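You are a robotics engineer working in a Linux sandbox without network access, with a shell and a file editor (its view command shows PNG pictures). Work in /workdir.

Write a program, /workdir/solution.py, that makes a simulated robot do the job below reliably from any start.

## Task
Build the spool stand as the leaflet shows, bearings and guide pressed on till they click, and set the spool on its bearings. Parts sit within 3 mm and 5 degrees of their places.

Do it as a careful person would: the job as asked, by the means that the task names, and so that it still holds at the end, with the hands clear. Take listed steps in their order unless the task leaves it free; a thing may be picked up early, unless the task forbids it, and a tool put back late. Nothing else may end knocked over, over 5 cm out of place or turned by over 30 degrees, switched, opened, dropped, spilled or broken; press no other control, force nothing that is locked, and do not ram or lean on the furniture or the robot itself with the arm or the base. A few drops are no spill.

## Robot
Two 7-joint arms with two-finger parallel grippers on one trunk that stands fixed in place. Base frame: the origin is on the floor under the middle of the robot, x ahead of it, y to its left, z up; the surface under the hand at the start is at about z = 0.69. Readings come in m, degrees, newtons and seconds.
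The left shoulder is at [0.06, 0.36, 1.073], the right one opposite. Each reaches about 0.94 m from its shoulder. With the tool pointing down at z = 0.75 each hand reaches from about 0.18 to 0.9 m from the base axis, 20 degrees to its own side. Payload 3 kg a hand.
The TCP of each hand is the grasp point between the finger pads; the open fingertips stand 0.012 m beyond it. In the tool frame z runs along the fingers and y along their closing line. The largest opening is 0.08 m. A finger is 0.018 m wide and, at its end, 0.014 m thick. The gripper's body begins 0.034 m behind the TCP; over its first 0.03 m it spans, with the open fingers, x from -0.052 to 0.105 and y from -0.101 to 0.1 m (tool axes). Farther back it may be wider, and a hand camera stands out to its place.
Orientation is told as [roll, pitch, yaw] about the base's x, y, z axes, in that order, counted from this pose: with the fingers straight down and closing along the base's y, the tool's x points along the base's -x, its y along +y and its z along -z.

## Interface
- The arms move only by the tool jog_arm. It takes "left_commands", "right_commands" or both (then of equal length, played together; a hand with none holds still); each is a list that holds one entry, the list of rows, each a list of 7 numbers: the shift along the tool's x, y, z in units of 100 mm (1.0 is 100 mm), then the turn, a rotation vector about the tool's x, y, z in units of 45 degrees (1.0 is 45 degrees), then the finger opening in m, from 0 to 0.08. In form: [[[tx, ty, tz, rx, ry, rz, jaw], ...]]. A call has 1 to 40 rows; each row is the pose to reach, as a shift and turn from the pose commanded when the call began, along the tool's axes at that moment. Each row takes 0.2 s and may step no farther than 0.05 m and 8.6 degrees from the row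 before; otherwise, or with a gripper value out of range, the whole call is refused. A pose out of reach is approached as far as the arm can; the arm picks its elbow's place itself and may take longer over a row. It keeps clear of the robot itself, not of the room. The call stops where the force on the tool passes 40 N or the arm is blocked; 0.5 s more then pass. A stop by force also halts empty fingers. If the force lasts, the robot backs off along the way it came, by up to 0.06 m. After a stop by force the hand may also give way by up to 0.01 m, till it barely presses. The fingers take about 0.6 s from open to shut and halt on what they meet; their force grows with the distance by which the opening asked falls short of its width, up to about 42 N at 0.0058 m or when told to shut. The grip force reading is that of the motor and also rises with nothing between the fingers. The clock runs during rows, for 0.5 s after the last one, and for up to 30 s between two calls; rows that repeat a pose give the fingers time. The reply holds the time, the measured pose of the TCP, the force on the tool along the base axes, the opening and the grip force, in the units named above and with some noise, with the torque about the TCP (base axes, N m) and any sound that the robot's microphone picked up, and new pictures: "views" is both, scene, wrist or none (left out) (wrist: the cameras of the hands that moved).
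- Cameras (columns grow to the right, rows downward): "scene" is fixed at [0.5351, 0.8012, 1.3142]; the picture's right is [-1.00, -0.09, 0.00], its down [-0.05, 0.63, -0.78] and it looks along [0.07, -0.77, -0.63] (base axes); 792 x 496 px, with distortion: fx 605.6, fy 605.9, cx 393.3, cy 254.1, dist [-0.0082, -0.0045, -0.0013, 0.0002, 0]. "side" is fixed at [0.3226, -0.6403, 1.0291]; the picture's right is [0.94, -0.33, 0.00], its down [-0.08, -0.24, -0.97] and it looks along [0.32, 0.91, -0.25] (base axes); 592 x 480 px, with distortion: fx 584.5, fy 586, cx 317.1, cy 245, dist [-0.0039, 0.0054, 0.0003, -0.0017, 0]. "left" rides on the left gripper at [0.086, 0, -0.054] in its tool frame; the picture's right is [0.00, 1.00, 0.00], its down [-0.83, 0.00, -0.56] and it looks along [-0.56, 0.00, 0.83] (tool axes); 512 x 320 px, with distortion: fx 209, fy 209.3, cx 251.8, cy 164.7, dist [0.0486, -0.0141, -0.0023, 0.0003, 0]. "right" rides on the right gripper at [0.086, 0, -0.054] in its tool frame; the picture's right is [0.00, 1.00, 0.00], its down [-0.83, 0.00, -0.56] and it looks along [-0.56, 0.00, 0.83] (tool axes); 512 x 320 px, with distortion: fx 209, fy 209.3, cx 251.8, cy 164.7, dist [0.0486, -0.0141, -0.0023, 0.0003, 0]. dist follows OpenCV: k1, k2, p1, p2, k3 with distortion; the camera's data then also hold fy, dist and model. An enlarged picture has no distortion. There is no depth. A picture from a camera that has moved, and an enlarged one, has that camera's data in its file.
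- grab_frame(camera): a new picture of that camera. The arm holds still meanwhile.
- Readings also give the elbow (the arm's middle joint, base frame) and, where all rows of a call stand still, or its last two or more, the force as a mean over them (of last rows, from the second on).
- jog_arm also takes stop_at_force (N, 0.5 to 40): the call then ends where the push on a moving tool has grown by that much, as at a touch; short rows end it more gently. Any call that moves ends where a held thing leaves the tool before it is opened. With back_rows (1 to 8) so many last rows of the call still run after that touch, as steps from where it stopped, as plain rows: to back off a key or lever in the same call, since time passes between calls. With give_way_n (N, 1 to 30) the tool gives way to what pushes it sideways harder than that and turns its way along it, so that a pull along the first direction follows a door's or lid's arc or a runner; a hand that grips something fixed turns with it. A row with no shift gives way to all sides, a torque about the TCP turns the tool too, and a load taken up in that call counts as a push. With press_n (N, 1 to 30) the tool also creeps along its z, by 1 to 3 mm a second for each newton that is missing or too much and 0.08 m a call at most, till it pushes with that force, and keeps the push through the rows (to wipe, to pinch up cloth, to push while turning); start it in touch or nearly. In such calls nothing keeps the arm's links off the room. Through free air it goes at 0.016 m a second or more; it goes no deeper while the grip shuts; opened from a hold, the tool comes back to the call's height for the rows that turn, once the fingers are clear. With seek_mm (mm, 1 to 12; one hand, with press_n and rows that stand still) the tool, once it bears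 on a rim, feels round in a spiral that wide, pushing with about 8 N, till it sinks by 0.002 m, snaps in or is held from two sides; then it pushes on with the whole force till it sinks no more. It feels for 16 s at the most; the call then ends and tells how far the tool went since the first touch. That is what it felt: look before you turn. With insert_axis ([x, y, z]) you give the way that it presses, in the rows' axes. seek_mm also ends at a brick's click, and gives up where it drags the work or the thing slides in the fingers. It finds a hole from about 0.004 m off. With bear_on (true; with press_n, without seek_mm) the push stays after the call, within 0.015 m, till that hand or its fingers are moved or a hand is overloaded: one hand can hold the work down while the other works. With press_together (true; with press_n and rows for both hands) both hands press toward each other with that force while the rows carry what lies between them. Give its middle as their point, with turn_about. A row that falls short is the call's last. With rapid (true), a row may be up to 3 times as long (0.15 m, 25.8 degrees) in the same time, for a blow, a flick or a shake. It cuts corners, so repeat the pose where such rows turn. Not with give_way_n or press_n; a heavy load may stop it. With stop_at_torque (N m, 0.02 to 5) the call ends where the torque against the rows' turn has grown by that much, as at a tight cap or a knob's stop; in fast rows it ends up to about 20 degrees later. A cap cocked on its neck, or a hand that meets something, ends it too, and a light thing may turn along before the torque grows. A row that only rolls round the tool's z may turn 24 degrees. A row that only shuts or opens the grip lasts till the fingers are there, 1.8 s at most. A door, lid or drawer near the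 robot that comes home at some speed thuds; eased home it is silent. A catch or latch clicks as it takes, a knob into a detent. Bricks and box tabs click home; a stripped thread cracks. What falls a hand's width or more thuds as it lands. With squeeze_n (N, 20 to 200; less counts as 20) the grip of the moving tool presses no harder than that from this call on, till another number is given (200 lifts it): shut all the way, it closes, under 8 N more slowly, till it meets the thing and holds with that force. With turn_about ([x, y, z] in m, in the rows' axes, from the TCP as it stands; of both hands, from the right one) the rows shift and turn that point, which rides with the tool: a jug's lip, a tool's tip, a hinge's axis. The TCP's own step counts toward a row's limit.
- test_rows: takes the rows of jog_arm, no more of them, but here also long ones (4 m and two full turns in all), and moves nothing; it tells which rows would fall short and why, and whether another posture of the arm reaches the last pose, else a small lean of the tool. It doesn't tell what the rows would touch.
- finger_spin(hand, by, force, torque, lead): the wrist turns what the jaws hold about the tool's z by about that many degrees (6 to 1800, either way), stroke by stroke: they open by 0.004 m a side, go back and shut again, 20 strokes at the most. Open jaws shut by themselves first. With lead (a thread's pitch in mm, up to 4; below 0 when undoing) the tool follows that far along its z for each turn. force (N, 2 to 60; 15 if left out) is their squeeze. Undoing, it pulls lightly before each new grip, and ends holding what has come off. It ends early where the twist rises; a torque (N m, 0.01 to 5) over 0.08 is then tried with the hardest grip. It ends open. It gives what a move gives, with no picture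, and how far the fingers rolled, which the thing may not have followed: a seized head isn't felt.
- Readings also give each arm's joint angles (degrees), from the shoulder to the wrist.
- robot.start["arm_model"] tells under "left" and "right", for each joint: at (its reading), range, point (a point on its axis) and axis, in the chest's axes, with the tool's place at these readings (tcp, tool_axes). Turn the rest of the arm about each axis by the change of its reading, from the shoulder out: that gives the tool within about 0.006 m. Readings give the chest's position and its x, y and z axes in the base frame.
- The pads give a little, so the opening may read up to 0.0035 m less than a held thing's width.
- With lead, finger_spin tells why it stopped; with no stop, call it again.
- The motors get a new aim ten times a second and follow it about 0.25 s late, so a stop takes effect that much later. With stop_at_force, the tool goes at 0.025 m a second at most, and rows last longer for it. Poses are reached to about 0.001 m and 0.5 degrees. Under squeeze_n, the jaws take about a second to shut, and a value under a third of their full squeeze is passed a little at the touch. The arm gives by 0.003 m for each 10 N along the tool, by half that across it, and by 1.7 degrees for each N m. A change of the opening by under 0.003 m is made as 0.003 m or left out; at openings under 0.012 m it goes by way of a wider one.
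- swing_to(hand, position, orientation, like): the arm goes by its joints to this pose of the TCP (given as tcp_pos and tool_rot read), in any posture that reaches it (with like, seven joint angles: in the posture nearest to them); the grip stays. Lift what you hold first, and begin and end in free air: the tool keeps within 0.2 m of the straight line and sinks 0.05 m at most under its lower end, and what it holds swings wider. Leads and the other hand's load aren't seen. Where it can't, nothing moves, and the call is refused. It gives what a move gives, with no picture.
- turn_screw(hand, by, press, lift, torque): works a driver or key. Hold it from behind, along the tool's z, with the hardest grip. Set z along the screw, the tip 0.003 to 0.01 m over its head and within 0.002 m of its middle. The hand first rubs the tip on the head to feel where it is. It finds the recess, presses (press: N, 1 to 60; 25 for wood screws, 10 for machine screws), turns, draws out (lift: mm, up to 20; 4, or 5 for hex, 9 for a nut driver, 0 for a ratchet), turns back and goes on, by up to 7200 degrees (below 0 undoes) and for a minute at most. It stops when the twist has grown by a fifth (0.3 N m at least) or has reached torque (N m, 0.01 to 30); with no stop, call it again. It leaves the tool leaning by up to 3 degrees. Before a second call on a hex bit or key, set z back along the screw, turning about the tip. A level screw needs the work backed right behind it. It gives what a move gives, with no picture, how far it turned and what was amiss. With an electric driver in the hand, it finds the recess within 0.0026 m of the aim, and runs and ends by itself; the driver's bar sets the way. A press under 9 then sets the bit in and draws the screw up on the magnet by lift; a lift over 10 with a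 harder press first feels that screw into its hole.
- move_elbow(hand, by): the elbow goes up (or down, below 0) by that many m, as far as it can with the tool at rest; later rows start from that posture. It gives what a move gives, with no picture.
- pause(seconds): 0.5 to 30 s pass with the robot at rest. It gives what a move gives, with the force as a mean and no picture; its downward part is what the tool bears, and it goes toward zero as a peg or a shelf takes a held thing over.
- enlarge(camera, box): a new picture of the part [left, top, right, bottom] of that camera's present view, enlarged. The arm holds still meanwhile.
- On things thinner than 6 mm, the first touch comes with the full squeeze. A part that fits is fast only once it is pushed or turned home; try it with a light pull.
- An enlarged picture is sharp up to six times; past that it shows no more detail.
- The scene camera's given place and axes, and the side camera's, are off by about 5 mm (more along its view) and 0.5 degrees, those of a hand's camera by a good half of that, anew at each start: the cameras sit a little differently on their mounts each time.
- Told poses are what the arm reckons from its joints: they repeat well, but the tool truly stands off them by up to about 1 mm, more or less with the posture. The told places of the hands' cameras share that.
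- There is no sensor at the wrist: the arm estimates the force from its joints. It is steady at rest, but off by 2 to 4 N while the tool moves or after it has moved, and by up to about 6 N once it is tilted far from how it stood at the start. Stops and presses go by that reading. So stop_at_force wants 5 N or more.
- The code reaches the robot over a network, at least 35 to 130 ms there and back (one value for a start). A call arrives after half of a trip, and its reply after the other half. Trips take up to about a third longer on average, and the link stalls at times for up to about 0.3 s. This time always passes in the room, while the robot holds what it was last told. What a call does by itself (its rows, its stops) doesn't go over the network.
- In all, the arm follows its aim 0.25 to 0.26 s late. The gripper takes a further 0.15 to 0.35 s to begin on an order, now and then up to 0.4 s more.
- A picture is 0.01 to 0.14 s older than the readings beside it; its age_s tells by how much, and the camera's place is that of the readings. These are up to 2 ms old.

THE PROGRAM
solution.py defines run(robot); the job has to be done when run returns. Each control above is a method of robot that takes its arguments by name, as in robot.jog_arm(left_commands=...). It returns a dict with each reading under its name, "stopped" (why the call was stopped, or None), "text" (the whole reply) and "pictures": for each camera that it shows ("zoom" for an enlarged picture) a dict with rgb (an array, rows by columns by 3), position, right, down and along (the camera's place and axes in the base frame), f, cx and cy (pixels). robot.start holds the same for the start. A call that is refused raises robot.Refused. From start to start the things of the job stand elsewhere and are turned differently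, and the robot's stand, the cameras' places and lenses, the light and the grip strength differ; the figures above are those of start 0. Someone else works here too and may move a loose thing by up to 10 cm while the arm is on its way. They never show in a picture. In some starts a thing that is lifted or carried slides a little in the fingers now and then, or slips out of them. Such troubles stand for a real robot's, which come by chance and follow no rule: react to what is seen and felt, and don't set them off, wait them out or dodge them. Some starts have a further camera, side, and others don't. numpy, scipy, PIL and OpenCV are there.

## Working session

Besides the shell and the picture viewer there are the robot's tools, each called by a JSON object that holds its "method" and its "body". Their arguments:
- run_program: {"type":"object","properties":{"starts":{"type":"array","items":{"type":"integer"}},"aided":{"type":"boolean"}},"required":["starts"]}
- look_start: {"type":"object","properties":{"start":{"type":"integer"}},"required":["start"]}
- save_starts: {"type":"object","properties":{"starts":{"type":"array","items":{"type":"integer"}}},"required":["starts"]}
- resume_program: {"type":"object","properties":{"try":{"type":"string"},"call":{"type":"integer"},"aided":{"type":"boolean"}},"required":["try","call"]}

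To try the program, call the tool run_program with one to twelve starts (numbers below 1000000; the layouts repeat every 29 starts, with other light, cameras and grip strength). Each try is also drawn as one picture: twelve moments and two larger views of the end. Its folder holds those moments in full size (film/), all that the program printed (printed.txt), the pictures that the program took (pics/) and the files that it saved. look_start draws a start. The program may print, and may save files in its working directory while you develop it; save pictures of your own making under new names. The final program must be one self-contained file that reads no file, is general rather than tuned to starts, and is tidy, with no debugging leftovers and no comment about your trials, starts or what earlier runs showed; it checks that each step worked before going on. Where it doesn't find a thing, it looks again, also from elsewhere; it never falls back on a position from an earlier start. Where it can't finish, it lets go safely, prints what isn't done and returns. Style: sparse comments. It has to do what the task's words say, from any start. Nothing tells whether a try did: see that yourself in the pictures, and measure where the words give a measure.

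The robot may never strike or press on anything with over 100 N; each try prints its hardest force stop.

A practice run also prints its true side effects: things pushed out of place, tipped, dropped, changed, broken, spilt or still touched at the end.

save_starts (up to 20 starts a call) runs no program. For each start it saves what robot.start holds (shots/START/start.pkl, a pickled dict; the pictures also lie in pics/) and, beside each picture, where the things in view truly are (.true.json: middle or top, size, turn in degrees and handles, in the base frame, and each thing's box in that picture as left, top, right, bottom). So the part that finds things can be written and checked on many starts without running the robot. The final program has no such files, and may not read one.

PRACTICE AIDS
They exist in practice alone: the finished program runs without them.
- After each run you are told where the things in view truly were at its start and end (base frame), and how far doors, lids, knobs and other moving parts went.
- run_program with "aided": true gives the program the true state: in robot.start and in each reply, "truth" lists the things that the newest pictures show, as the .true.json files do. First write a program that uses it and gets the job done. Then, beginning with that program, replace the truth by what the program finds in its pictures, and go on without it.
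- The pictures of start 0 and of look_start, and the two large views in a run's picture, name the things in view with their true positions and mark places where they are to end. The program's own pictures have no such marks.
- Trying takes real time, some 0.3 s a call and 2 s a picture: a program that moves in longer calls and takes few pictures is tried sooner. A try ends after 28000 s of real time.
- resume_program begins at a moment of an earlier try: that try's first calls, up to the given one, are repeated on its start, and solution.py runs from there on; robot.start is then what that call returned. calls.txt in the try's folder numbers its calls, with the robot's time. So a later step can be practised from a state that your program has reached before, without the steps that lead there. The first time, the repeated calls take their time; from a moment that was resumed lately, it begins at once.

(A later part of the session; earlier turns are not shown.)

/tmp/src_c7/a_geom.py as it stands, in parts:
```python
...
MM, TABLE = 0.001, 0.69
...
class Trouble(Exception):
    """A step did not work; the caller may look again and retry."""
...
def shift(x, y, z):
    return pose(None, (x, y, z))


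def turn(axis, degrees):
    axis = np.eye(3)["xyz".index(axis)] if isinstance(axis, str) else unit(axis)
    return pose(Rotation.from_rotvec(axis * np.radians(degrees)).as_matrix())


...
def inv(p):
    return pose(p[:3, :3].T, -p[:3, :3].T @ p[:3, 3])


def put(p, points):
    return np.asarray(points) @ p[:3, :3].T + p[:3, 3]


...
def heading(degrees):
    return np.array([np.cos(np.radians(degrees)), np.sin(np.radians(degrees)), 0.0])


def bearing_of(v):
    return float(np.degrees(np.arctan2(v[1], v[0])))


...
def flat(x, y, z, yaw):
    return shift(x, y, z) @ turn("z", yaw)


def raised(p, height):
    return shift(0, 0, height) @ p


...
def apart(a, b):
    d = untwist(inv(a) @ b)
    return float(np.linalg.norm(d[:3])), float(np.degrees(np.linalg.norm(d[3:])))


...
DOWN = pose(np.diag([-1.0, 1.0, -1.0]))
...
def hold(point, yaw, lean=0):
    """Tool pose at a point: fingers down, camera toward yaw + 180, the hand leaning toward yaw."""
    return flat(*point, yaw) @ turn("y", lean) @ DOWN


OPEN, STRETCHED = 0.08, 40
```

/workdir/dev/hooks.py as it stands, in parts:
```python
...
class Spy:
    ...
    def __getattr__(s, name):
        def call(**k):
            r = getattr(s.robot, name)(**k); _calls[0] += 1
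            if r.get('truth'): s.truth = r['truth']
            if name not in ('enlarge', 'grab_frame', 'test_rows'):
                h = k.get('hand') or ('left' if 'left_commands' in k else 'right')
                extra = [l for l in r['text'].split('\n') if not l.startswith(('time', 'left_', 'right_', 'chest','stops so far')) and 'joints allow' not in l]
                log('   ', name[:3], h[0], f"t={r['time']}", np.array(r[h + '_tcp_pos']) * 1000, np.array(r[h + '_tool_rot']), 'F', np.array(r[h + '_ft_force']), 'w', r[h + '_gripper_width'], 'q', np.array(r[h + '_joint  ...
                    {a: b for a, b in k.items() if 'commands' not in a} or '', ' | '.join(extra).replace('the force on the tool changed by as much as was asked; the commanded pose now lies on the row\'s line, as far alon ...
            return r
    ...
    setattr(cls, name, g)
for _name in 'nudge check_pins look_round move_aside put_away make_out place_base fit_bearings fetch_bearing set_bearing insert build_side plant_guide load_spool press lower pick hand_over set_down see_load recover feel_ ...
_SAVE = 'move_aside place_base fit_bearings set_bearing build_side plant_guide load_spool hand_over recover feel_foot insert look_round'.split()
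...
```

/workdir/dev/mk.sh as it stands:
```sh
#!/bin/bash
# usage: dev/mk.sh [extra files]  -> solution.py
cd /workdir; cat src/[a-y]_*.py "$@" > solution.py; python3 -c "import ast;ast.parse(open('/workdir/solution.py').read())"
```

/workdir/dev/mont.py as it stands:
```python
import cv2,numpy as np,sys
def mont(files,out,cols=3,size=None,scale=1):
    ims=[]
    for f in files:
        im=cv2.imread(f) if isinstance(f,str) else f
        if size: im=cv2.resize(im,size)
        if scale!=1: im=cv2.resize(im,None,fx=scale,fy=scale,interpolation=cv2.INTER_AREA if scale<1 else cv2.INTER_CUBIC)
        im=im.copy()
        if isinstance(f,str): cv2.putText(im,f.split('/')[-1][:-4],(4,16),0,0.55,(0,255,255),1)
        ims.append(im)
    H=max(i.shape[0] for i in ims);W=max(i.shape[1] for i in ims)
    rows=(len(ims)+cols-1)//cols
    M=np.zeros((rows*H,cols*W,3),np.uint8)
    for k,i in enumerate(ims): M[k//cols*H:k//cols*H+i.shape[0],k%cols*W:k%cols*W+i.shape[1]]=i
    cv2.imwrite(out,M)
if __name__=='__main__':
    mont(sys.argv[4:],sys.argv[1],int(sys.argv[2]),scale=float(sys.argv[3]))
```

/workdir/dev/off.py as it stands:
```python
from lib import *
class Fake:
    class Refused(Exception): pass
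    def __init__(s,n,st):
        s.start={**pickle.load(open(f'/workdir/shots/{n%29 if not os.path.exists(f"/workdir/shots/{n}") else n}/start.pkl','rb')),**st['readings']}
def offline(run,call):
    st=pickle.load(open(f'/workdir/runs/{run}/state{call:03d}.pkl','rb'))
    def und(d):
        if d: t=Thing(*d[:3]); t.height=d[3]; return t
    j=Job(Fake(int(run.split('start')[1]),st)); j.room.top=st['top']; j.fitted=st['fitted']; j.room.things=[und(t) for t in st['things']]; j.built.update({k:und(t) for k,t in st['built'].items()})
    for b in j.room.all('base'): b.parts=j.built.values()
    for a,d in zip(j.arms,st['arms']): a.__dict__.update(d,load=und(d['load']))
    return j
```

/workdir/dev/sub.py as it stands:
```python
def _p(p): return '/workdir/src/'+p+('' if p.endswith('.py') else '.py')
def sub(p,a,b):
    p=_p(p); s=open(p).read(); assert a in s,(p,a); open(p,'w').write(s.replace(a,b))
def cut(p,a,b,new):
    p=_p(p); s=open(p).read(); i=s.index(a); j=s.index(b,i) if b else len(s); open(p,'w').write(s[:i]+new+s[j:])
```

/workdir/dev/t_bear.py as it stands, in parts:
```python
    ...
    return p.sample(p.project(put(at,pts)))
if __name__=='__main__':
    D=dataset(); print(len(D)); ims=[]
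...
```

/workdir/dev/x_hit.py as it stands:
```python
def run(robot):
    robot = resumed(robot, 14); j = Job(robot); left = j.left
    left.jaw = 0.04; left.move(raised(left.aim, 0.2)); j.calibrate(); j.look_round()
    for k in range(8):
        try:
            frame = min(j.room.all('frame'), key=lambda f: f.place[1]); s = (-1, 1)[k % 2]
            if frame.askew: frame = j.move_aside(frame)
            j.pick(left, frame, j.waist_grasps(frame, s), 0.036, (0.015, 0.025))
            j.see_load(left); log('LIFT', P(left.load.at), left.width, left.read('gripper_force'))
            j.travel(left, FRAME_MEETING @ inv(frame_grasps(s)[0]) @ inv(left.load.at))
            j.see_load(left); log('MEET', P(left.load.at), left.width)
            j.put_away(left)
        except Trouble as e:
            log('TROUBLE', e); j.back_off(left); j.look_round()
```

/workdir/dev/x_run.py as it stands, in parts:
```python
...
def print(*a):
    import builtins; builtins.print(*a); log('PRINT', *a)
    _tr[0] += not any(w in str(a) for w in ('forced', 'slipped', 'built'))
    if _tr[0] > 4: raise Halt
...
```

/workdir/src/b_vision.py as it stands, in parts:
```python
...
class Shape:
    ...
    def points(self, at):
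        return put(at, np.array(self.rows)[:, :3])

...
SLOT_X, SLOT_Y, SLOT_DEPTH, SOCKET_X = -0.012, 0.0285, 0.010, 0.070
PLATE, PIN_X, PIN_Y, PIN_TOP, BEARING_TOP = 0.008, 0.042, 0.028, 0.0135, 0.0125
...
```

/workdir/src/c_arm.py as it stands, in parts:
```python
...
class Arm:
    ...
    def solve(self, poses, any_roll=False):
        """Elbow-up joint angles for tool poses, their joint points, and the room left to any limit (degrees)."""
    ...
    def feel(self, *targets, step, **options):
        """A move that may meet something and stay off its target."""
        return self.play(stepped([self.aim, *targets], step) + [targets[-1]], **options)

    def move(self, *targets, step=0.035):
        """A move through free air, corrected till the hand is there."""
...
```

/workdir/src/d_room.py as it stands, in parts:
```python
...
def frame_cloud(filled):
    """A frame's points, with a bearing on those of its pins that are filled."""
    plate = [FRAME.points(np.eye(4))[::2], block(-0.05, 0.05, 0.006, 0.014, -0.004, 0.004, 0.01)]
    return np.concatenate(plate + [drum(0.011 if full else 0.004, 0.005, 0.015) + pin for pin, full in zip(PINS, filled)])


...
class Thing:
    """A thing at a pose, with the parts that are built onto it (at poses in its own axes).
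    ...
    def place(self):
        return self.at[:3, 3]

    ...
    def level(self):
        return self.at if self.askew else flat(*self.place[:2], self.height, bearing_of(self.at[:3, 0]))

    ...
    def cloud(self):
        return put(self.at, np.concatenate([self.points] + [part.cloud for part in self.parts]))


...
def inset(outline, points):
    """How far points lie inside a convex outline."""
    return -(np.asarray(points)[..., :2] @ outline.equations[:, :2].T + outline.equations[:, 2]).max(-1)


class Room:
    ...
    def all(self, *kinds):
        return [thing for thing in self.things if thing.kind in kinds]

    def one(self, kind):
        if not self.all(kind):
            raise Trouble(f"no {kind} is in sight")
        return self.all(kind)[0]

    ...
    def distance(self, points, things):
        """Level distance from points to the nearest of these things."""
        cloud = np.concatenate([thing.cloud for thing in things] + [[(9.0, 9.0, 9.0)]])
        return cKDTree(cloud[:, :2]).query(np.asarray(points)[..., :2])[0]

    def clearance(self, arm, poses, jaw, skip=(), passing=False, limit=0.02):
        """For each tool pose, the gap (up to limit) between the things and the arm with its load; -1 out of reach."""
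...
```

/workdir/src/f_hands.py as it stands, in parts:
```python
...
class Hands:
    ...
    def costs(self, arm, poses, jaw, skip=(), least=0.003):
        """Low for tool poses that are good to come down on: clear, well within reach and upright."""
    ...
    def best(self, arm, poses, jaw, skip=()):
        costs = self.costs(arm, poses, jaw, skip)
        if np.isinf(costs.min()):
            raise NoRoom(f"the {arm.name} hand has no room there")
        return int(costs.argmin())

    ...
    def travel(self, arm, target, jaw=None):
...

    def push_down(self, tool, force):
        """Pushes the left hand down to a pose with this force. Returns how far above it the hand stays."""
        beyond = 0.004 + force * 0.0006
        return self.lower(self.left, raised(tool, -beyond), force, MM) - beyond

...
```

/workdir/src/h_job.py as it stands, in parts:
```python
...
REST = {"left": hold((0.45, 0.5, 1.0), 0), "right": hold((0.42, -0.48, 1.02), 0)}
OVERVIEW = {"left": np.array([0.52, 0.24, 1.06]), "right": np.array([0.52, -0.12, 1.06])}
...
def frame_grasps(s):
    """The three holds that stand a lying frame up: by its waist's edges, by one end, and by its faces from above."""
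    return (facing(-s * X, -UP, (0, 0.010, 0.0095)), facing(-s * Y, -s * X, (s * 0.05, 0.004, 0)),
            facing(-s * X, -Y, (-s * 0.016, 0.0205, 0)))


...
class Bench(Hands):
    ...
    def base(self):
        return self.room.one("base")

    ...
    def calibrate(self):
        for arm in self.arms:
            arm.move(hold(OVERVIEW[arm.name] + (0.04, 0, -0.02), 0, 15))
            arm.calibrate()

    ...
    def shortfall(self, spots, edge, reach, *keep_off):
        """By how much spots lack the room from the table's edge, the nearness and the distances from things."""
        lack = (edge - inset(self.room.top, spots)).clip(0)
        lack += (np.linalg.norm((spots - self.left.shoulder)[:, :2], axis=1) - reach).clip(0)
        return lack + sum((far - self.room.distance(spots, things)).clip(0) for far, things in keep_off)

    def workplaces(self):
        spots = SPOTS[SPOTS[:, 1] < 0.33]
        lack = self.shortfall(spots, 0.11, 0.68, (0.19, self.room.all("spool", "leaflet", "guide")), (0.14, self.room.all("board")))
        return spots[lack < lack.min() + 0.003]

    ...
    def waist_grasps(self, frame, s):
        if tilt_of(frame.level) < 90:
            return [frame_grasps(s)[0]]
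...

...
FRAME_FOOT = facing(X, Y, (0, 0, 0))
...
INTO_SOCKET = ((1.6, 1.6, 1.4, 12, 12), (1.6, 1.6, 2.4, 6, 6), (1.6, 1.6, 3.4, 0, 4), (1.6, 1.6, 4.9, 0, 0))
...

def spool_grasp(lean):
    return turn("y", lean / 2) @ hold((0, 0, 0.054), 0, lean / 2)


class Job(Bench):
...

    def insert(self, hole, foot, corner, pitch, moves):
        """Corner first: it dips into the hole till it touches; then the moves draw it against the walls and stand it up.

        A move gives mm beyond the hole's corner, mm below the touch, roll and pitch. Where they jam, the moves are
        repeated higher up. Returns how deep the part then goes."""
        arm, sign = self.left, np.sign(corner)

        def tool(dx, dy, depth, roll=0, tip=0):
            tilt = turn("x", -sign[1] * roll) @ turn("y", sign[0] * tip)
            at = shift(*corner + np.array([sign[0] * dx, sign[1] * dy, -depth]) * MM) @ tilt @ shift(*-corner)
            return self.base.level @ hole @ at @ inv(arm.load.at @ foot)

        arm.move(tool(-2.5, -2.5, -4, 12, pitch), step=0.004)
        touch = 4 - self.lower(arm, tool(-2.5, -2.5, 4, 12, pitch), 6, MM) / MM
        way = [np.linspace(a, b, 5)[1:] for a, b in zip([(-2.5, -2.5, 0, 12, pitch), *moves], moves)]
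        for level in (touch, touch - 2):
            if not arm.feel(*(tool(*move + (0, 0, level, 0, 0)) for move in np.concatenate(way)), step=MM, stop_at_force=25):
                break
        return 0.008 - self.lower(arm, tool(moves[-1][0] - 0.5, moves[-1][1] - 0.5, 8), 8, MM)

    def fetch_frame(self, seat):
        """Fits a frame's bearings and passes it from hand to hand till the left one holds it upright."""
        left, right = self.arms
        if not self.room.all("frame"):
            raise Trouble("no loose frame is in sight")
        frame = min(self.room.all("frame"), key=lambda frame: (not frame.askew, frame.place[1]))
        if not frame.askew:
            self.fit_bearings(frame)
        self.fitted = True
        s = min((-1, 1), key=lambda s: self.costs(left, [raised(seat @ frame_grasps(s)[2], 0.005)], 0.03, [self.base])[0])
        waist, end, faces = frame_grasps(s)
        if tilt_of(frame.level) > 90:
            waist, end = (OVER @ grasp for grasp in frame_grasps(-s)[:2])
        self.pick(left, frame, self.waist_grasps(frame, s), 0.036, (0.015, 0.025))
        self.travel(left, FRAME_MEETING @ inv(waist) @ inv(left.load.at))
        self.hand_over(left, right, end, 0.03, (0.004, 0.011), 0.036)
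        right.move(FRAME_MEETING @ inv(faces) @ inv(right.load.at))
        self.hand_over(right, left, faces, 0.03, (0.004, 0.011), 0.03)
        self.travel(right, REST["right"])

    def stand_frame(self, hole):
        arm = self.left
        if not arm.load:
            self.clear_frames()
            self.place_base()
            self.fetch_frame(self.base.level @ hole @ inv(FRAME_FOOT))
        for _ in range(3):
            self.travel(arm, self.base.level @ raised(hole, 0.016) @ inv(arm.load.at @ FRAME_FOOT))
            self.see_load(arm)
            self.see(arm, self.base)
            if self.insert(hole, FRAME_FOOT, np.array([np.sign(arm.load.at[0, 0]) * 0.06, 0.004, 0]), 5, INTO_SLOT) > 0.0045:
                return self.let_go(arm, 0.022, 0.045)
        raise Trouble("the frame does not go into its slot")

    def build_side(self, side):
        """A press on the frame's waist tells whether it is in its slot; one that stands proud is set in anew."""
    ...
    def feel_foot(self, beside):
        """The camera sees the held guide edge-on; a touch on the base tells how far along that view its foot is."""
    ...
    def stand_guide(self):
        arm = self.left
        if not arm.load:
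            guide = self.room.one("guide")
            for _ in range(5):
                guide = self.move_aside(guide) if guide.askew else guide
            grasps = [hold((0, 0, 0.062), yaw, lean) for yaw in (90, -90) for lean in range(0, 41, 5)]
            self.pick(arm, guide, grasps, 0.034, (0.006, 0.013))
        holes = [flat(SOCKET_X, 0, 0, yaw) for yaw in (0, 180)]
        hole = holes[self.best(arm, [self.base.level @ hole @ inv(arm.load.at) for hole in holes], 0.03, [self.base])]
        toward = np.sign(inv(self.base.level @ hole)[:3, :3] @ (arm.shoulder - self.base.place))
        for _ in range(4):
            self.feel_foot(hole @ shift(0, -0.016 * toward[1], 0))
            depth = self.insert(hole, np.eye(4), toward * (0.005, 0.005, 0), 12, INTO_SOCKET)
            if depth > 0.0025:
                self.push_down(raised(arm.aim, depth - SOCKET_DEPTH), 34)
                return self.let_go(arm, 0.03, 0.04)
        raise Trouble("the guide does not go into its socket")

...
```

```bash
cd /workdir/dev; cat > e1.py <<'E'
from sub import *
sub('h_job','arm.move(hold(OVERVIEW[arm.name] + (0.04, 0, -0.02), 0, 15))','self.travel(arm, hold(OVERVIEW[arm.name] + (0.04, 0, -0.02), 0, 15))')
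E
python3 e1.py; cd ..; dev/mk.sh dev/hooks.py dev/x_hit.py
```

```text
(no output)
```

{"method": "resume_program", "body": {"try": "047_start43", "call": 168, "aided": true}}

```text
start 43: the program ran to its end; ended at 768 s after 159 calls; force stops 0; side effects: none; picture: runs/050_start43/film.png
truly, at the start (base frame, m): stand base middle [0.743, -0.064, 0.698], turned -143.0 degrees; side frame middle [0.575, 0.138, 0.699], turned -79.0 degrees; side frame middle [0.809, 0.137, 0.699], turned -127.0 degrees; sample spool middle [0.776, -0.228, 0.766], turned -16.0 degrees; ball bearing middle [0.592, 0.0, 0.705], turned -95.0 degrees; ball bearing middle [0.588, -0.053, 0.705], turned -95.0 degrees; ball bearing middle [0.584, -0.106, 0.705], turned -95.0 degrees; ball bearing middle [0.58, -0.159, 0.705], turned -95.0 degrees; filament guide middle [0.575, -0.212, 0.733], turned -95.0 degrees; peg board middle [0.584, -0.106, 0.699], turned -95.0 degrees; spool cradle middle [0.776, -0.228, 0.698], turned -16.0 degrees
truly, at the end (base frame, m): stand base middle [0.718, 0.166, 0.698], turned -133.0 degrees; side frame middle [0.601, 0.643, 0.699], turned 90.0 degrees; side frame middle [0.659, 0.286, 0.699], turned -46.0 degrees; sample spool middle [0.776, -0.228, 0.766], turned -16.0 degrees; ball bearing middle [0.597, 0.601, 0.703], turned 60.0 degrees; ball bearing middle [0.598, 0.685, 0.703], turned 31.0 degrees; ball bearing middle [0.584, -0.106, 0.705], turned -95.0 degrees; ball bearing middle [0.58, -0.159, 0.705], turned -95.0 degrees; filament guide middle [0.575, -0.212, 0.733], turned -95.0 degrees
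```

```bash
cd /workdir; grep -E "LIFT|MEET|TROUBLE" runs/050_start43/log.txt | sed 's/  */ /g'; n=$(grep -m1 TROUBLE runs/050_start43/log.txt | sed 's/\[\([0-9]*\).*/\1/'); sed 's/  */ /g' runs/050_start43/log.txt | awk -v a=$((n-8)) -v b=$n '{n=substr($1,2)+0; if(n>=a&&n<=b)print}' | cut -c1-220
```

```text
[28] LIFT [-0.09 10. 9.4 ] rpy[-179.73 -0.01 -0.13] 0.0191 32.9
[30] MEET [-0.04 10. 9.36] rpy[-179.85 0.11 -0.14] 0.0191
[42] LIFT [ 0.06 -10.05 9.44] rpy[-179.63 -0.19 179.75] 0.0191 33.7
[44] MEET [ 0.04 -10.02 9.41] rpy[-179.66 -0.18 179.76] 0.0191
[57] LIFT [-0.32 9.98 9.21] rpy[-179.63 -0.24 -0.1 ] 0.0191 32.8
[58] TROUBLE the frame slipped out of the left hand
[79] LIFT [ 0.35 -10.04 9.51] rpy[-179.8 -0.04 179.7 ] 0.0191 33.2
[82] MEET [ 0.39 -10.03 9.45] rpy[-179.85 -0.06 179.72] 0.0191
[96] LIFT [ 0.25 10.03 9.41] rpy[-179.83 0.31 -0.07] 0.0191 33.0
[100] MEET [0.31 9.99 9.36] rpy[-179.86 0.33 -0.11] 0.0191
[113] LIFT [ 0.35 -10.05 9.8 ] rpy[179.98 -0.2 179.7 ] 0.0191 33.1
[116] MEET [ 0.37 -10.03 9.81] rpy[-179.96 -0.2 179.74] 0.0191
[130] LIFT [-0.31 10.02 9.27] rpy[179.89 0.13 0.3 ] 0.0191 33.4
[133] MEET [1.82 8.08 2.75] rpy[178.21 -19.79 3.42] 0.0191
[146] LIFT [ -0.3 -10.03 9.06] rpy[-179.57 -0.63 179.98] 0.0191 33.0
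[147] TROUBLE the frame slipped out of the left hand
[50] jog l t=503.4 [585.6 403.7 738.5] [ 0.1 0.3 53. ] F [-0.9 -2. -0.4] w 0.0352 q [-14 127 30] 
[51] jog l t=505.4 [585.8 403.9 738.7] [ 0. 0.4 75. ] F [ 0.1 -1.5 -0.6] w 0.0352 q [-17 126 47] 
[52] fit20 orange share 0.94 [575.69 405.85 694. ] rpy[ 0.05 -0.16 -105.16] moved [0.56 0.56 0. ] [ 0.05 -0.16 -0.16]
[53] jog l t=506.8 [585.8 403.3 730.2] [ 0. 0.4 75. ] F [ 1.6 -3.2 1. ] w 0.0352 q [-16 126 47] 
[53] >> lower left 
[54] jog l t=509.0 [586.1 403.1 703. ] [ 0. 0.4 75. ] F [-0.9 -1.6 0.9] w 0.0352 q [-14 124 45] {'stop_at_force': 10} 
[54] << lower -0.5
[55] jog l t=510.8 [586.1 403.1 703. ] [ 0.1 0.4 75. ] F [-0.7 -1.7 1. ] w 0.0191 q [-14 124 45] 
[56] jog l t=512.6 [586. 402.9 728.2] [ 0.1 0.4 75. ] F [ 0.2 -1.2 -0.2] w 0.0191 q [-16 125 47] 
[56] >> see_load left
[57] fit21 orange share 0.96 [576.43 405.74 719. ] rpy[ 0.32 -0.18 -104.99] moved [-0.3 0.78 -0.19] [ 0.27 -0.16 0.27]
[57] LIFT [-0.32 9.98 9.21] rpy[-179.63 -0.24 -0.1 ] 0.0191 32.8
[58] jog l t=520.0 [677.6 251.3 767.1] [-16.2 -36.5 -74. ] F [-0.6 -1.5 -0.4] w 0.0 q [ 34 102 -96] stopped in row 33 (left hand): the held thing left the tool; the commanded pose is now the measured one
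[58] TROUBLE the frame slipped out of the left hand
```

```bash
cd /workdir/dev; cat t_slide.py | head -50; python3 - <<'E'
import pickle
r=pickle.load(open('rooms.pkl','rb')); print(type(r), len(r)); x=r[0] if isinstance(r,(list,dict)) else r; print(type(x), [type(y) for y in x][:5]); print(x[0][:2] if isinstance(x[0],list) else x[1][:2])
E
ls ../runs/*/state0[12]?.pkl | sed 's/.*runs.//' | awk -F/ '{print $1}' | sed 's/.*start//' | sort -n | uniq | tr '\n' ' '
```

```text
from t_plan2 import *
import t_plan2,lib
mode=sys.argv[1]
for n in map(int,sys.argv[2:]):
    H=hands(n); room=H.room; L=H.left; out=[]
    for f in room.all('frame'): room.things.remove(f)
    spots=grid(0.3,0.5,0,step=0.01)+(0.7,0.3,TABLE); spots=spots[(inset(room.top,spots)>0.1)&(np.linalg.norm((spots-L.shoulder)[:,:2],axis=1)<0.69)]
    goals=spots[(room.distance(spots,room.all('spool','leaflet','guide'))>0.17)&(room.distance(spots,room.all('board'))>0.13)]
    base=room.one('base'); t0=time.time()
    try:
        for k in range(8):
            if np.linalg.norm((goals-base.place)[:,:2],axis=1).min()<0.02: break
            a,tool,d=plan_tow(room,[L,H.right] if 'r' in mode else [L],goals); base.at=shift(*d)@base.at
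            out.append(f'{a.name[0]}{np.linalg.norm(d)*100:.0f}@{desc(tool)}/{bearing_of(base.at[:3,:3].T@d):.0f}')
    except Trouble: out.append('NOPUSH')
    print(n,*out,f'{time.time()-t0:.0f}s {base.place[:2]}',flush=True)
<class 'dict'> 29
<class 'tuple'> [<class 'scipy.spatial._qhull.ConvexHull'>, <class 'list'>]
[('leaflet', array([[ 0.88003676,  0.15643447,  0.44840112,  0.868     ],
       [-0.13938413,  0.98768834, -0.07101976,  0.092     ],
       [-0.4539905 ,  0.        ,  0.89100652,  0.69      ],
       [ 0.        ,  0.        ,  0.        ,  1.        ]])), ('base', array([[-0.35836795,  0.93358043,  0.        ,  0.706     ],
       [-0.93358043, -0.35836795,  0.        ,  0.13      ],
       [ 0.        ,  0.        ,  1.        ,  0.706     ],
       [ 0.        ,  0.        ,  0.        ,  1.        ]]))]
0 1 2 3 4 5 6 7 8 9 10 11 12 13 14 15 16 17 18 19 20 21 22 23 24 25 26 27 28 42 43 
```

```bash
cd /workdir/dev; cat > dry.py <<'E'
from off import *
import time
ROOMS=pickle.load(open('/workdir/dev/rooms.pkl','rb'))
def _set(a,p):
    q=a.solve(p)[0][0]; t=p@inv(DOWN)
    a.readings[a.name+'_tcp_pos']=p[:3,3]; a.readings[a.name+'_tool_rot']=Rotation.from_matrix(t[:3,:3]).as_euler('xyz',degrees=True); a.readings[a.name+'_joint angles']=q; a.aim=p
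def play(s,path,**o):
    r=s.solve(path[-1])[2][0]
    if r<-3: raise Trouble(f'{s.name} unreachable {np.round(path[-1][:3,3]*1000)} {r:.0f}')
    _set(s,path[-1]); return False
Arm.play=play
def grip(s,jaw): s.jaw,s.load=jaw,None; s.readings[s.name+'_gripper_width']=jaw; return jaw
Arm.grip=grip
def take(s,kind,at,low,high): s.held=s.grip((low+high)/2); s.load=Thing(kind,inv(s.pose)@at)
Arm.take=take
Arm.lift_elbow=lambda s:None
class Dry(Job):
    pend=None
    def see(s,arm,thing,reach=0): pass
    def see_load(s,arm): pass
    def calibrate(s): pass
    def make_out(s,thing):
        middle=thing.cloud.mean(0); tools = [hold((*middle[:2], TABLE), yaw, lean) @ shift(0, 0, -0.17) for lean in (0, 20, 40) for yaw in range(0, 360, 30)]
        s.travel(s.left, tools[s.best(s.left, tools, OPEN)], OPEN)
    def look_round(s,closely=False):
        for arm in s.arms: s.travel(arm, hold(OVERVIEW[arm.name], 0), OPEN)
        s.travel(s.right, REST['right'])
        if _way: s.base.at=shift(*_way.pop())@s.base.at; s.notes.append('tow')
        s.base.parts=s.built.values()
        if closely:
            for f in s.room.all('frame'): s.make_out(f)
    def lower(s,arm,target,force=10,step=0.004):
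        arm.feel(target,step=step); f=sys._getframe(1).f_code.co_name
        return {'feel_foot':0.012,'insert':0.002,'push_down':0.004+force*0.0006}.get(f,0)
    def check_pins(s,frame):
        arm, tools = s.left, [raised(frame.level @ frame_grasps(k)[0], 0.05) for k in (-1, 1)]
        s.travel(arm, tools[s.best(arm, tools, OPEN)], OPEN)
        done=getattr(frame,'done',False); frame.done=True; frame.points=frame_cloud([done]*2)
        return [0,0] if done else [None,None]
    def nudge(s,t): s.notes.append('nudge'); super().nudge(t)
    def move_aside(s,t): s.notes.append('aside'); return super().move_aside(t)
    def spool_seated(s): return apart(s.room.one('spool').at,s.seat)[0]<0.04
_way=[]; _tow=plan_tow
def plan_tow(*a):
    h,w=_tow(*a); _way[:]=[w]; return h,w
import lib; lib.plan_tow=plan_tow
def make(n):
    j=Dry(Fake(n,{'readings':{}})); j.notes=[]; top,things=ROOMS[n]; j.room.top=top; j.room.things=[Thing(k,a.copy()) for k,a in things]
    for f in j.room.all('frame'): f.points=frame_cloud((False,False))
    return j
def disturb(j,kind,rng):
    t=j.room.all(kind)[rng.integers(len(j.room.all(kind)))]; others=[o for o in j.room.things if o is not t]
    for _ in range(200):
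        d=heading(rng.uniform(0,360))*rng.uniform(0.06,0.1); c=t.cloud+d
        low=[o for o in others if o.kind!='leaflet']; lf=j.room.one('leaflet').cloud
        if j.room.distance(c,low).min()>0.012 and inset(j.room.top,c).min()>0.015 and cKDTree(lf).query(c)[0].min()>0.015 and put(inv(j.room.one('leaflet').at),c)[:,0].max()<0:
            t.at=shift(*d)@t.at; return f'{kind}->{np.round(t.place[:2]*1000).astype(int)}'
    return 'none'
def go(n,kind,seed):
    j=make(n); rng=np.random.default_rng(seed*100+n); _way.clear(); t0=time.time()
    what=disturb(j,kind,rng) if kind!='-' else ''
    res='ok'
    try:
        j.look_round(kind=='frame')
        for name,step in (('f1',lambda:j.build_side(1)),('f2',lambda:j.build_side(-1)),('guide',j.plant_guide),('spool',j.load_spool)):
            step()
    except Trouble as e:
        import traceback
        res=f'FAIL {name if "name" in dir() else ""} {e} @'+'/'.join(f.name for f in traceback.extract_tb(e.__traceback__)[2:])
    print(n,seed,what,res,*j.notes,f'{time.time()-t0:.0f}s',flush=True); return j
if __name__=='__main__':
    for seed in map(int,sys.argv[2].split(',')):
        for n in (map(int,sys.argv[3:]) if sys.argv[3:] else range(29)): go(n,sys.argv[1],seed)
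E
python3 -c "
import pickle;print([k for k,a in pickle.load(open('rooms.pkl','rb'))[0][1]])"; timeout 500 python3 dry.py - 0 0 1 2
```

```text
['leaflet', 'base', 'frame', 'frame', 'spool', 'cradle', 'guide', 'board', 'bearing', 'bearing', 'bearing', 'bearing']
0 0  ok aside aside tow 11s
1 0  ok aside tow 10s
2 0  ok aside aside tow tow tow 15s
```

```bash
cd /workdir/dev; export OMP_NUM_THREADS=1 OPENBLAS_NUM_THREADS=1; (python3 dry.py - 0 > /tmp/d0.txt 2>&1; python3 dry.py frame 1,2,3 > /tmp/d1.txt 2>&1) & python3 dry.py base 1,2,3,4 > /tmp/d2.txt 2>&1; wait; cat /tmp/d[012].txt | grep -c " ok"; cat /tmp/d[012].txt | grep -v " ok"
```

```text
Still running in the background as job /tmp/bash_jobs.1000/d407547b7973 (pid 10552).
```

```bash
cat /tmp/d[012].txt | grep -c " ok"; cat /tmp/d[012].txt | grep -v " ok" | cut -c1-220
```

```text
183
12 0  FAIL guide left unreachable [666. 245. 771.] -4 @stand_guide/insert/move/play aside aside tow 12s
23 0  FAIL guide left unreachable [636. 259. 771.] -3 @stand_guide/insert/move/play aside aside tow 10s
24 0  FAIL f1 the left hand has no room there @build_side/stand_frame/fetch_frame/pick/best aside aside tow tow 7s
12 1 frame->[668 218] FAIL guide left unreachable [666. 245. 771.] -4 @stand_guide/insert/move/play aside aside tow 12s
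22 1 frame->[846 254] FAIL f1 the left hand has no room there @build_side/stand_frame/fetch_frame/pick/best aside aside tow tow tow 8s
23 1 frame->[695 378] FAIL guide left unreachable [636. 259. 771.] -3 @stand_guide/insert/move/play aside aside tow 11s
24 1 frame->[865 274] FAIL f1 the left hand has no room there @build_side/stand_frame/fetch_frame/pick/best aside aside tow tow 6s
12 2 frame->[595 371] FAIL guide left unreachable [666. 245. 771.] -4 @stand_guide/insert/move/play aside tow 11s
22 2 frame->[669 263] FAIL f1 the left hand has no room there @build_side/stand_frame/fetch_frame/pick/best aside aside tow tow tow 8s
23 2 frame->[597 437] FAIL guide left unreachable [636. 259. 771.] -3 @stand_guide/insert/move/play aside tow 7s
24 2 frame->[801 383] FAIL f1 the left hand has no room there @build_side/stand_frame/fetch_frame/pick/best aside aside tow tow 4s
12 3 frame->[698 305] FAIL guide left unreachable [666. 245. 771.] -4 @stand_guide/insert/move/play aside aside tow 8s
2 1 base->[ 692 -142] FAIL guide left unreachable [626. 227. 763.] -4 @stand_guide/insert/lower/feel/play aside aside tow tow tow 8s
12 1 base->[869  99] FAIL f1 left unreachable [721. 158. 735.] -14 @build_side/stand_frame/place_base/feel/play aside aside 5s
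23 1 base->[733  85] FAIL guide left unreachable [617. 278. 771.] -7 @stand_guide/insert/move/play aside aside tow 8s
24 1 base->[745 123] FAIL f1 the left hand has no room there @build_side/stand_frame/fetch_frame/pick/best aside aside tow 3s
2 2 base->[ 681 -130] FAIL guide left unreachable [611. 235. 771.] -7 @stand_guide/insert/move/play aside aside tow tow tow 10s
13 2 base->[ 834 -126] FAIL f1 there is no way to tow the base within reach @build_side/stand_frame/place_base/plan_tow/plan_tow aside aside 3s
23 2 base->[737  77] FAIL guide left unreachable [621. 270. 771.] -6 @stand_guide/insert/move/play aside aside tow 7s
24 2 base->[746  79] FAIL f1 the left hand has no room there @build_side/stand_frame/fetch_frame/pick/best aside aside tow 3s
28 2 base->[724 107] FAIL f1 left unreachable [681. 202. 727.] -3 @build_side/stand_frame/insert/lower/feel/play aside tow tow 8s
23 3 base->[773  79] FAIL guide left unreachable [626. 251. 771.] -6 @stand_guide/insert/move/play aside aside tow 8s
24 3 base->[747  71] FAIL f1 the left hand has no room there @build_side/stand_frame/fetch_frame/pick/best aside aside tow 3s
28 3 base->[702 131] FAIL f1 left unreachable [671. 207. 735.] -4 @build_side/stand_frame/insert/move/play aside tow tow 4s
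2 4 base->[ 808 -140] FAIL guide left unreachable [610. 236. 771.] -7 @stand_guide/insert/move/play aside aside tow 8s
```

```bash
cd /workdir; grep -h "not where" runs/0[2-4]*/printed.txt | sort | uniq -c; grep -l "not where" runs/0[2-4]*/printed.txt | tr '\n' ' '; sleep 200; cat /tmp/d[012].txt | grep -c " ok"; tail -n 25 /tmp/d1.txt /tmp/d2.txt | grep -v " ok" | cut -c1-200
```

```text
      1     raise Missing(f"the {thing.kind} is not where it was")
      1 <run_path>.Missing: the frame is not where it was
      9 the first frame: the frame is not where it was
      2 the guide: the guide is not where it was
      3 the second frame: the frame is not where it was
      2 the spool: the base is not where it was
      4 the spool: the spool is not where it was
runs/020_start1/printed.txt runs/027_start3/printed.txt runs/027_start4/printed.txt runs/027_start8/printed.txt runs/028_start6/printed.txt runs/030_start7/printed.txt runs/036_start14/printed.txt runs/039_start16/printed.txt runs/042_start19/printed.txt runs/042_start21/printed.txt runs/042_start24/printed.txt runs/046_start26/printed.txt runs/047_start42/printed.txt runs/048_start43/printed.txt 203
==> /tmp/d1.txt <==
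12 3 frame->[698 305] FAIL guide left unreachable [666. 245. 771.] -4 @stand_guide/insert/move/play aside aside tow 8s
23 3 frame->[807 291] FAIL guide left unreachable [636. 259. 771.] -3 @stand_guide/insert/move/play aside aside tow 8s
28 3 frame->[619 238] FAIL f1 left unreachable [628. 232. 735.] -11 @build_side/stand_frame/insert/move/play aside aside tow 4s

==> /tmp/d2.txt <==
23 4 base->[693  94] FAIL guide left unreachable [622. 270. 771.] -6 @stand_guide/insert/move/play aside aside tow 9s
24 4 base->[740 139] FAIL f1 the left hand has no room there @build_side/stand_frame/fetch_frame/pick/best aside aside tow 4s
```

```bash
cd /workdir; for r in 039_start16 042_start21 042_start24 046_start26 048_start43 030_start7 036_start14; do echo "== $r"; grep -E "ROOM|not where" runs/$r/log.txt | grep -v '!!' | grep -B1 -A1 "not where" | sed 's/  */ /g' | cut -c1-170; done; cd dev; cat > t_hit.py <<'E'
from dry import *
j=go(24,'-',0)
print([(t.kind,np.round(t.place*1000),round(bearing_of(t.at[:3,0]))) for t in j.room.things])
for f in j.room.all('frame'):
    for s in (-1,1):
        T=[f.level@g for g in j.waist_grasps(f,s)]; print(j.costs(j.left,T,0.036,[f]), j.left.solve(T)[0], j.room.clearance(j.left,T,0.036,[f]))
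E
python3 t_hit.py
```

```text
== 039_start16
[70] ROOM spool[765 -84 766]-5 base[701 332 706]20 frame[623 534 694]105 frame[638 693 694]164 guide[576 -48 694]-104
[163] PRINT the second frame: the frame is not where it was
[210] ROOM spool[764 -83 766]-5 base[699 332 706]20 frame[629 688 694]-60 guide[576 -49 694]-99
== 042_start21
[17] ROOM spool[710 -75 766]-13 base[726 87 706]-73 frame[476 276 694]-93 frame[663 317 694]87 guide[ 520 -151 694]-114
[20] PRINT the first frame: the frame is not where it was
[69] ROOM spool[710 -75 766]-13 base[726 88 706]-73 frame[632 235 694]85 frame[476 277 694]-93 guide[ 520 -152 694]-110
== 042_start24
[17] ROOM spool[796 -88 766]1 base[818 95 706]-104 frame[673 323 694]66 frame[805 297 694]94 guide[603 -39 694]-86
[31] PRINT the first frame: the frame is not where it was
[80] ROOM spool[795 -88 766]1 base[818 94 706]-104 frame[697 590 694]90 frame[741 250 694]89 guide[603 -39 694]-91
== 046_start26
[56] ROOM spool[ 818 -150 766]19 base[738 294 706]-103 frame[655 626 694]-60 frame[753 465 694]105 guide[ 687 -192 694]-87
[152] PRINT the second frame: the frame is not where it was
[200] ROOM spool[ 818 -150 766]18 base[740 296 706]-103 frame[635 578 694]-60 guide[ 687 -192 694]-88
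[329] ROOM spool[ 818 -150 766]19 base[739 294 706]-102 guide[696 575 694]-89
[332] PRINT the guide: the guide is not where it was
[350] ROOM spool[ 819 -150 766]19 base[739 294 706]-102 guide[705 583 685]-60
== 048_start43
[17] ROOM spool[ 773 -228 766]-15 base[741 -64 706]-143 frame[549 130 694]-79 frame[785 151 694]-127 guide[ 575 -213 694]-95
[20] PRINT the first frame: the frame is not where it was
[72] ROOM spool[ 737 -215 766]-23 base[741 -64 706]-143 frame[551 134 696]-80/tilt6 frame[800 95 695]-121 guide[ 575 -214 694]-94
== 030_start7
[323] ROOM spool[566 312 808]-69/tilt0 base[732 272 706]-63
[325] PRINT the spool: the spool is not where it was
[348] ROOM spool[564 306 793]-61/tilt0 base[731 271 706]-62
[350] PRINT the spool: the spool is not where it was
[373] ROOM spool[594 302 763]-80/tilt0 base[731 273 706]-63 bearing[729 333 713]0
[375] PRINT the spool: the spool is not where it was
[396] ROOM spool[583 334 763]-66/tilt0 base[731 270 706]-61
[432] ROOM spool[703 264 808]-60/tilt0 base[751 234 706]-63
[434] PRINT the spool: the spool is not where it was
[455] ROOM spool[724 282 793]-64/tilt0 base[752 232 706]-63
[463] PRINT the spool: the base is not where it was
== 036_start14
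[573] ROOM spool[ 774 -226 766]-14 base[715 173 706]-133 guide[675 -30 694]-93
[576] PRINT the guide: the guide is not where it was
[593] ROOM spool[ 741 -216 766]-24 base[716 173 706]-133 guide[677 -30 688]153
24 0  FAIL f1 the left hand has no room there @build_side/stand_frame/fetch_frame/pick/best aside aside tow tow 6s
[('leaflet', array([920., 132., 690.]), 6), ('base', array([694., 323., 706.]), -104), ('spool', array([795., -87., 766.]), 1), ('cradle', array([795., -87., 690.]), 1), ('guide', array([601., -39., 694.]), -91), ('board', array([604.,  67., 694.]), -91), ('bearing', array([606., 173., 709.]), -91), ('bearing', array([605., 120., 709.]), -91), ('bearing', array([604.,  67., 709.]), -91), ('bearing', array([603.,  14., 709.]), -91), ('frame', array([696., 590., 694.]), 90), ('frame', array([673., 590., 722.]), 90)]
[inf] [[ -20.19   54.08   -0.     93.71   -0.01   32.19 -110.19]] [0.]
[inf] [[-20.19  54.08  -0.    93.71  -0.01  32.19  69.81]] [0.]
[inf] [[ -17.11   48.54   -0.    102.21  114.88   10.72 -219.43]] [-1.]
[inf] [[-17.11  48.54  -0.   102.21 114.88  10.72 -39.43]] [0.]
```

```bash
cd /workdir/dev; sed -i "s/if r<-3: raise Trouble(f'{s.name} unreachable {np.round(path\[-1\]\[:3,3\]\*1000)} {r:.0f}')/if r<-3: raise Trouble(f'{s.name} unreachable {np.round(path[-1][:3,3]*1000)} {r:.0f} q{s.solve(path[-1])[0][0].astype(int)} from {s.read(\"joint angles\").astype(int)}')/" dry.py; cat > t_hit.py <<'E'
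from dry import *
for a in ((12,'-',0),(23,'-',0),(2,'base',2),(28,'frame',3),(28,'base',3),(12,'base',1)): go(*a)
for n in (22,24): print(np.round(ROOMS[n][0].points[ROOMS[n][0].vertices]*1000).astype(int).tolist())
E
python3 t_hit.py | cut -c1-330
```

```text
12 0  FAIL guide left unreachable [666. 245. 771.] -4 q[   6   46    0  126  -13  -36 -160] from [  3  44   0 105 -97   0 -82] @stand_guide/insert/move/play aside aside tow 9s
23 0  FAIL guide left unreachable [636. 259. 771.] -3 q[  6  34   0 122 -47  12 122] from [  7  38   0 114   0  27  78] @stand_guide/insert/move/play aside aside tow 11s
2 2 base->[ 681 -130] FAIL guide left unreachable [611. 235. 771.] -7 q[  16   32    0  126   52   10 -215] from [  13   37    0  115    0   26 -166] @stand_guide/insert/move/play aside aside tow tow tow 11s
28 3 frame->[619 238] FAIL f1 left unreachable [628. 232. 735.] -11 q[  9  39   0 120 -37   9 130] from [ 12  39   0 116   0  24  96] @build_side/stand_frame/insert/move/play aside aside tow 7s
28 3 base->[702 131] FAIL f1 left unreachable [671. 207. 735.] -4 q[ 12  44   0 111 -26  14 122] from [ 14  44   0 105   0  30  98] @build_side/stand_frame/insert/move/play aside tow tow 6s
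12 1 base->[869  99] FAIL f1 left unreachable [721. 158. 735.] -14 q[   9   52    2  103  -37   -6 -222] from [ 17  83   0  42   4  26 102] @build_side/stand_frame/place_base/feel/play aside aside 4s
[[604, -252], [924, -256], [1040, -256], [1040, 820], [948, 820], [684, 644], [620, 600], [612, 592], [608, 452], [604, 172]]
[[972, 820], [716, 820], [560, 716], [556, 712], [552, 20], [552, -52], [560, -148], [1032, -368], [1040, -368], [1040, 548]]
```

```bash
cd /workdir/dev; cat > e1.py <<'E'
from sub import *
cut('h_job','        lack = (edge - inset(self.room.top, spots)).clip(0)','    def workplaces(self):','''        lacks = [edge - inset(self.room.top, spots), np.linalg.norm((spots - self.left.shoulder)[:, :2], axis=1) - reach]
        lacks += [far - self.room.distance(spots, things) for far, things in keep_off]
        return np.linalg.norm(np.clip(lacks, 0, None), axis=0)

''')
sub('h_job','''def spool_grasp(lean):''','''def leaning(corner, roll, pitch):
    """A part's pose, in the axes of its hole, when it leans on a corner of its foot."""
    return shift(*corner) @ turn("x", -np.sign(corner[1]) * roll) @ turn("y", np.sign(corner[0]) * pitch) @ shift(*-corner)


def frame_corner(s):
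    return np.array([-s * 0.06, PLATE / 2, 0])


def spool_grasp(lean):''')
sub('h_job','''            tilt = turn("x", -sign[1] * roll) @ turn("y", sign[0] * tip)
            at = shift(*corner + np.array([sign[0] * dx, sign[1] * dy, -depth]) * MM) @ tilt @ shift(*-corner)
''','''            at = shift(*np.array([sign[0] * dx, sign[1] * dy, -depth]) * MM) @ leaning(corner, roll, tip)
''')
sub('h_job','''    def insert(self, hole,''','''    def insert_cost(self, hole, corner, pitch, grasp):
        tools = [self.base.level @ hole @ at @ grasp for at in (np.eye(4), leaning(corner, 12, pitch))]
        return self.costs(self.left, tools, 0.03, [self.base]).clip(0, 500).sum()

    def insert(self, hole,''')
sub('h_job','def fetch_frame(self, seat):','def fetch_frame(self, hole):')
sub('h_job','''self.costs(left, [raised(seat @ frame_grasps(s)[2], 0.005)], 0.03, [self.base])[0])''','''self.insert_cost(hole, frame_corner(s), 5, inv(FRAME_FOOT) @ frame_grasps(s)[2]))''')
sub('h_job','self.fetch_frame(self.base.level @ hole @ inv(FRAME_FOOT))','self.fetch_frame(hole)')
sub('h_job','np.array([np.sign(arm.load.at[0, 0]) * 0.06, 0.004, 0])','frame_corner(-np.sign(arm.load.at[0, 0]))')
cut('h_job','        holes = [flat(SOCKET_X, 0, 0, yaw) for yaw in (0, 180)]','            if depth > 0.0025:','''        holes = [flat(SOCKET_X, 0, 0, yaw) for yaw in (0, 180)]
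        corners = np.array(list(itertools.product((-0.005, 0.005), (-0.005, 0.005), [0])))
        hole, corner = min(itertools.product(holes, corners), key=lambda way: self.insert_cost(*way, 12, inv(arm.load.at)))
        near_side = np.sign(put(inv(self.base.level @ hole), arm.shoulder)[1])
        for _ in range(4):
            self.feel_foot(hole @ shift(0, -0.016 * near_side, 0))
            depth = self.insert(hole, np.eye(4), corner, 12, INTO_SOCKET)
''')
E
python3 e1.py; cat > t_hit.py <<'E'
from dry import *
for a in ((12,'-',0),(23,'-',0),(2,'base',2),(28,'frame',3),(28,'base',3),(24,'-',0),(22,'frame',1),(22,'frame',2)): 
    j=go(*a)
E
python3 t_hit.py | cut -c1-330
```

```text
12 0  ok aside aside tow 10s
23 0  ok aside aside tow 9s
2 2 base->[ 681 -130] ok aside aside tow tow tow 9s
28 3 frame->[619 238] ok aside aside tow 9s
28 3 base->[702 131] ok aside tow tow 9s
24 0  ok aside aside tow tow 9s
22 1 frame->[846 254] ok aside aside tow tow tow 10s
22 2 frame->[669 263] ok aside aside tow tow tow 11s
```

```bash
cd /workdir; ls; wc -l src/*; cat dev/mk.sh; ls runs | tail -5
```

```text
dev
pics
runs
shots
solution.py
src
start0
tools_summary.py
  124 src/a_geom.py
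  270 src/b_vision.py
  184 src/c_arm.py
  115 src/d_room.py
  174 src/e_survey.py
  248 src/f_hands.py
   42 src/g_push.py
  624 src/h_job.py
    4 src/z_run.py
 1785 total
#!/bin/bash
# usage: dev/mk.sh [extra files]  -> solution.py
cd /workdir; cat src/[a-y]_*.py "$@" > solution.py; python3 -c "import ast;ast.parse(open('/workdir/solution.py').read())"
047_start43
048_start42
048_start43
049_start43
050_start43
```

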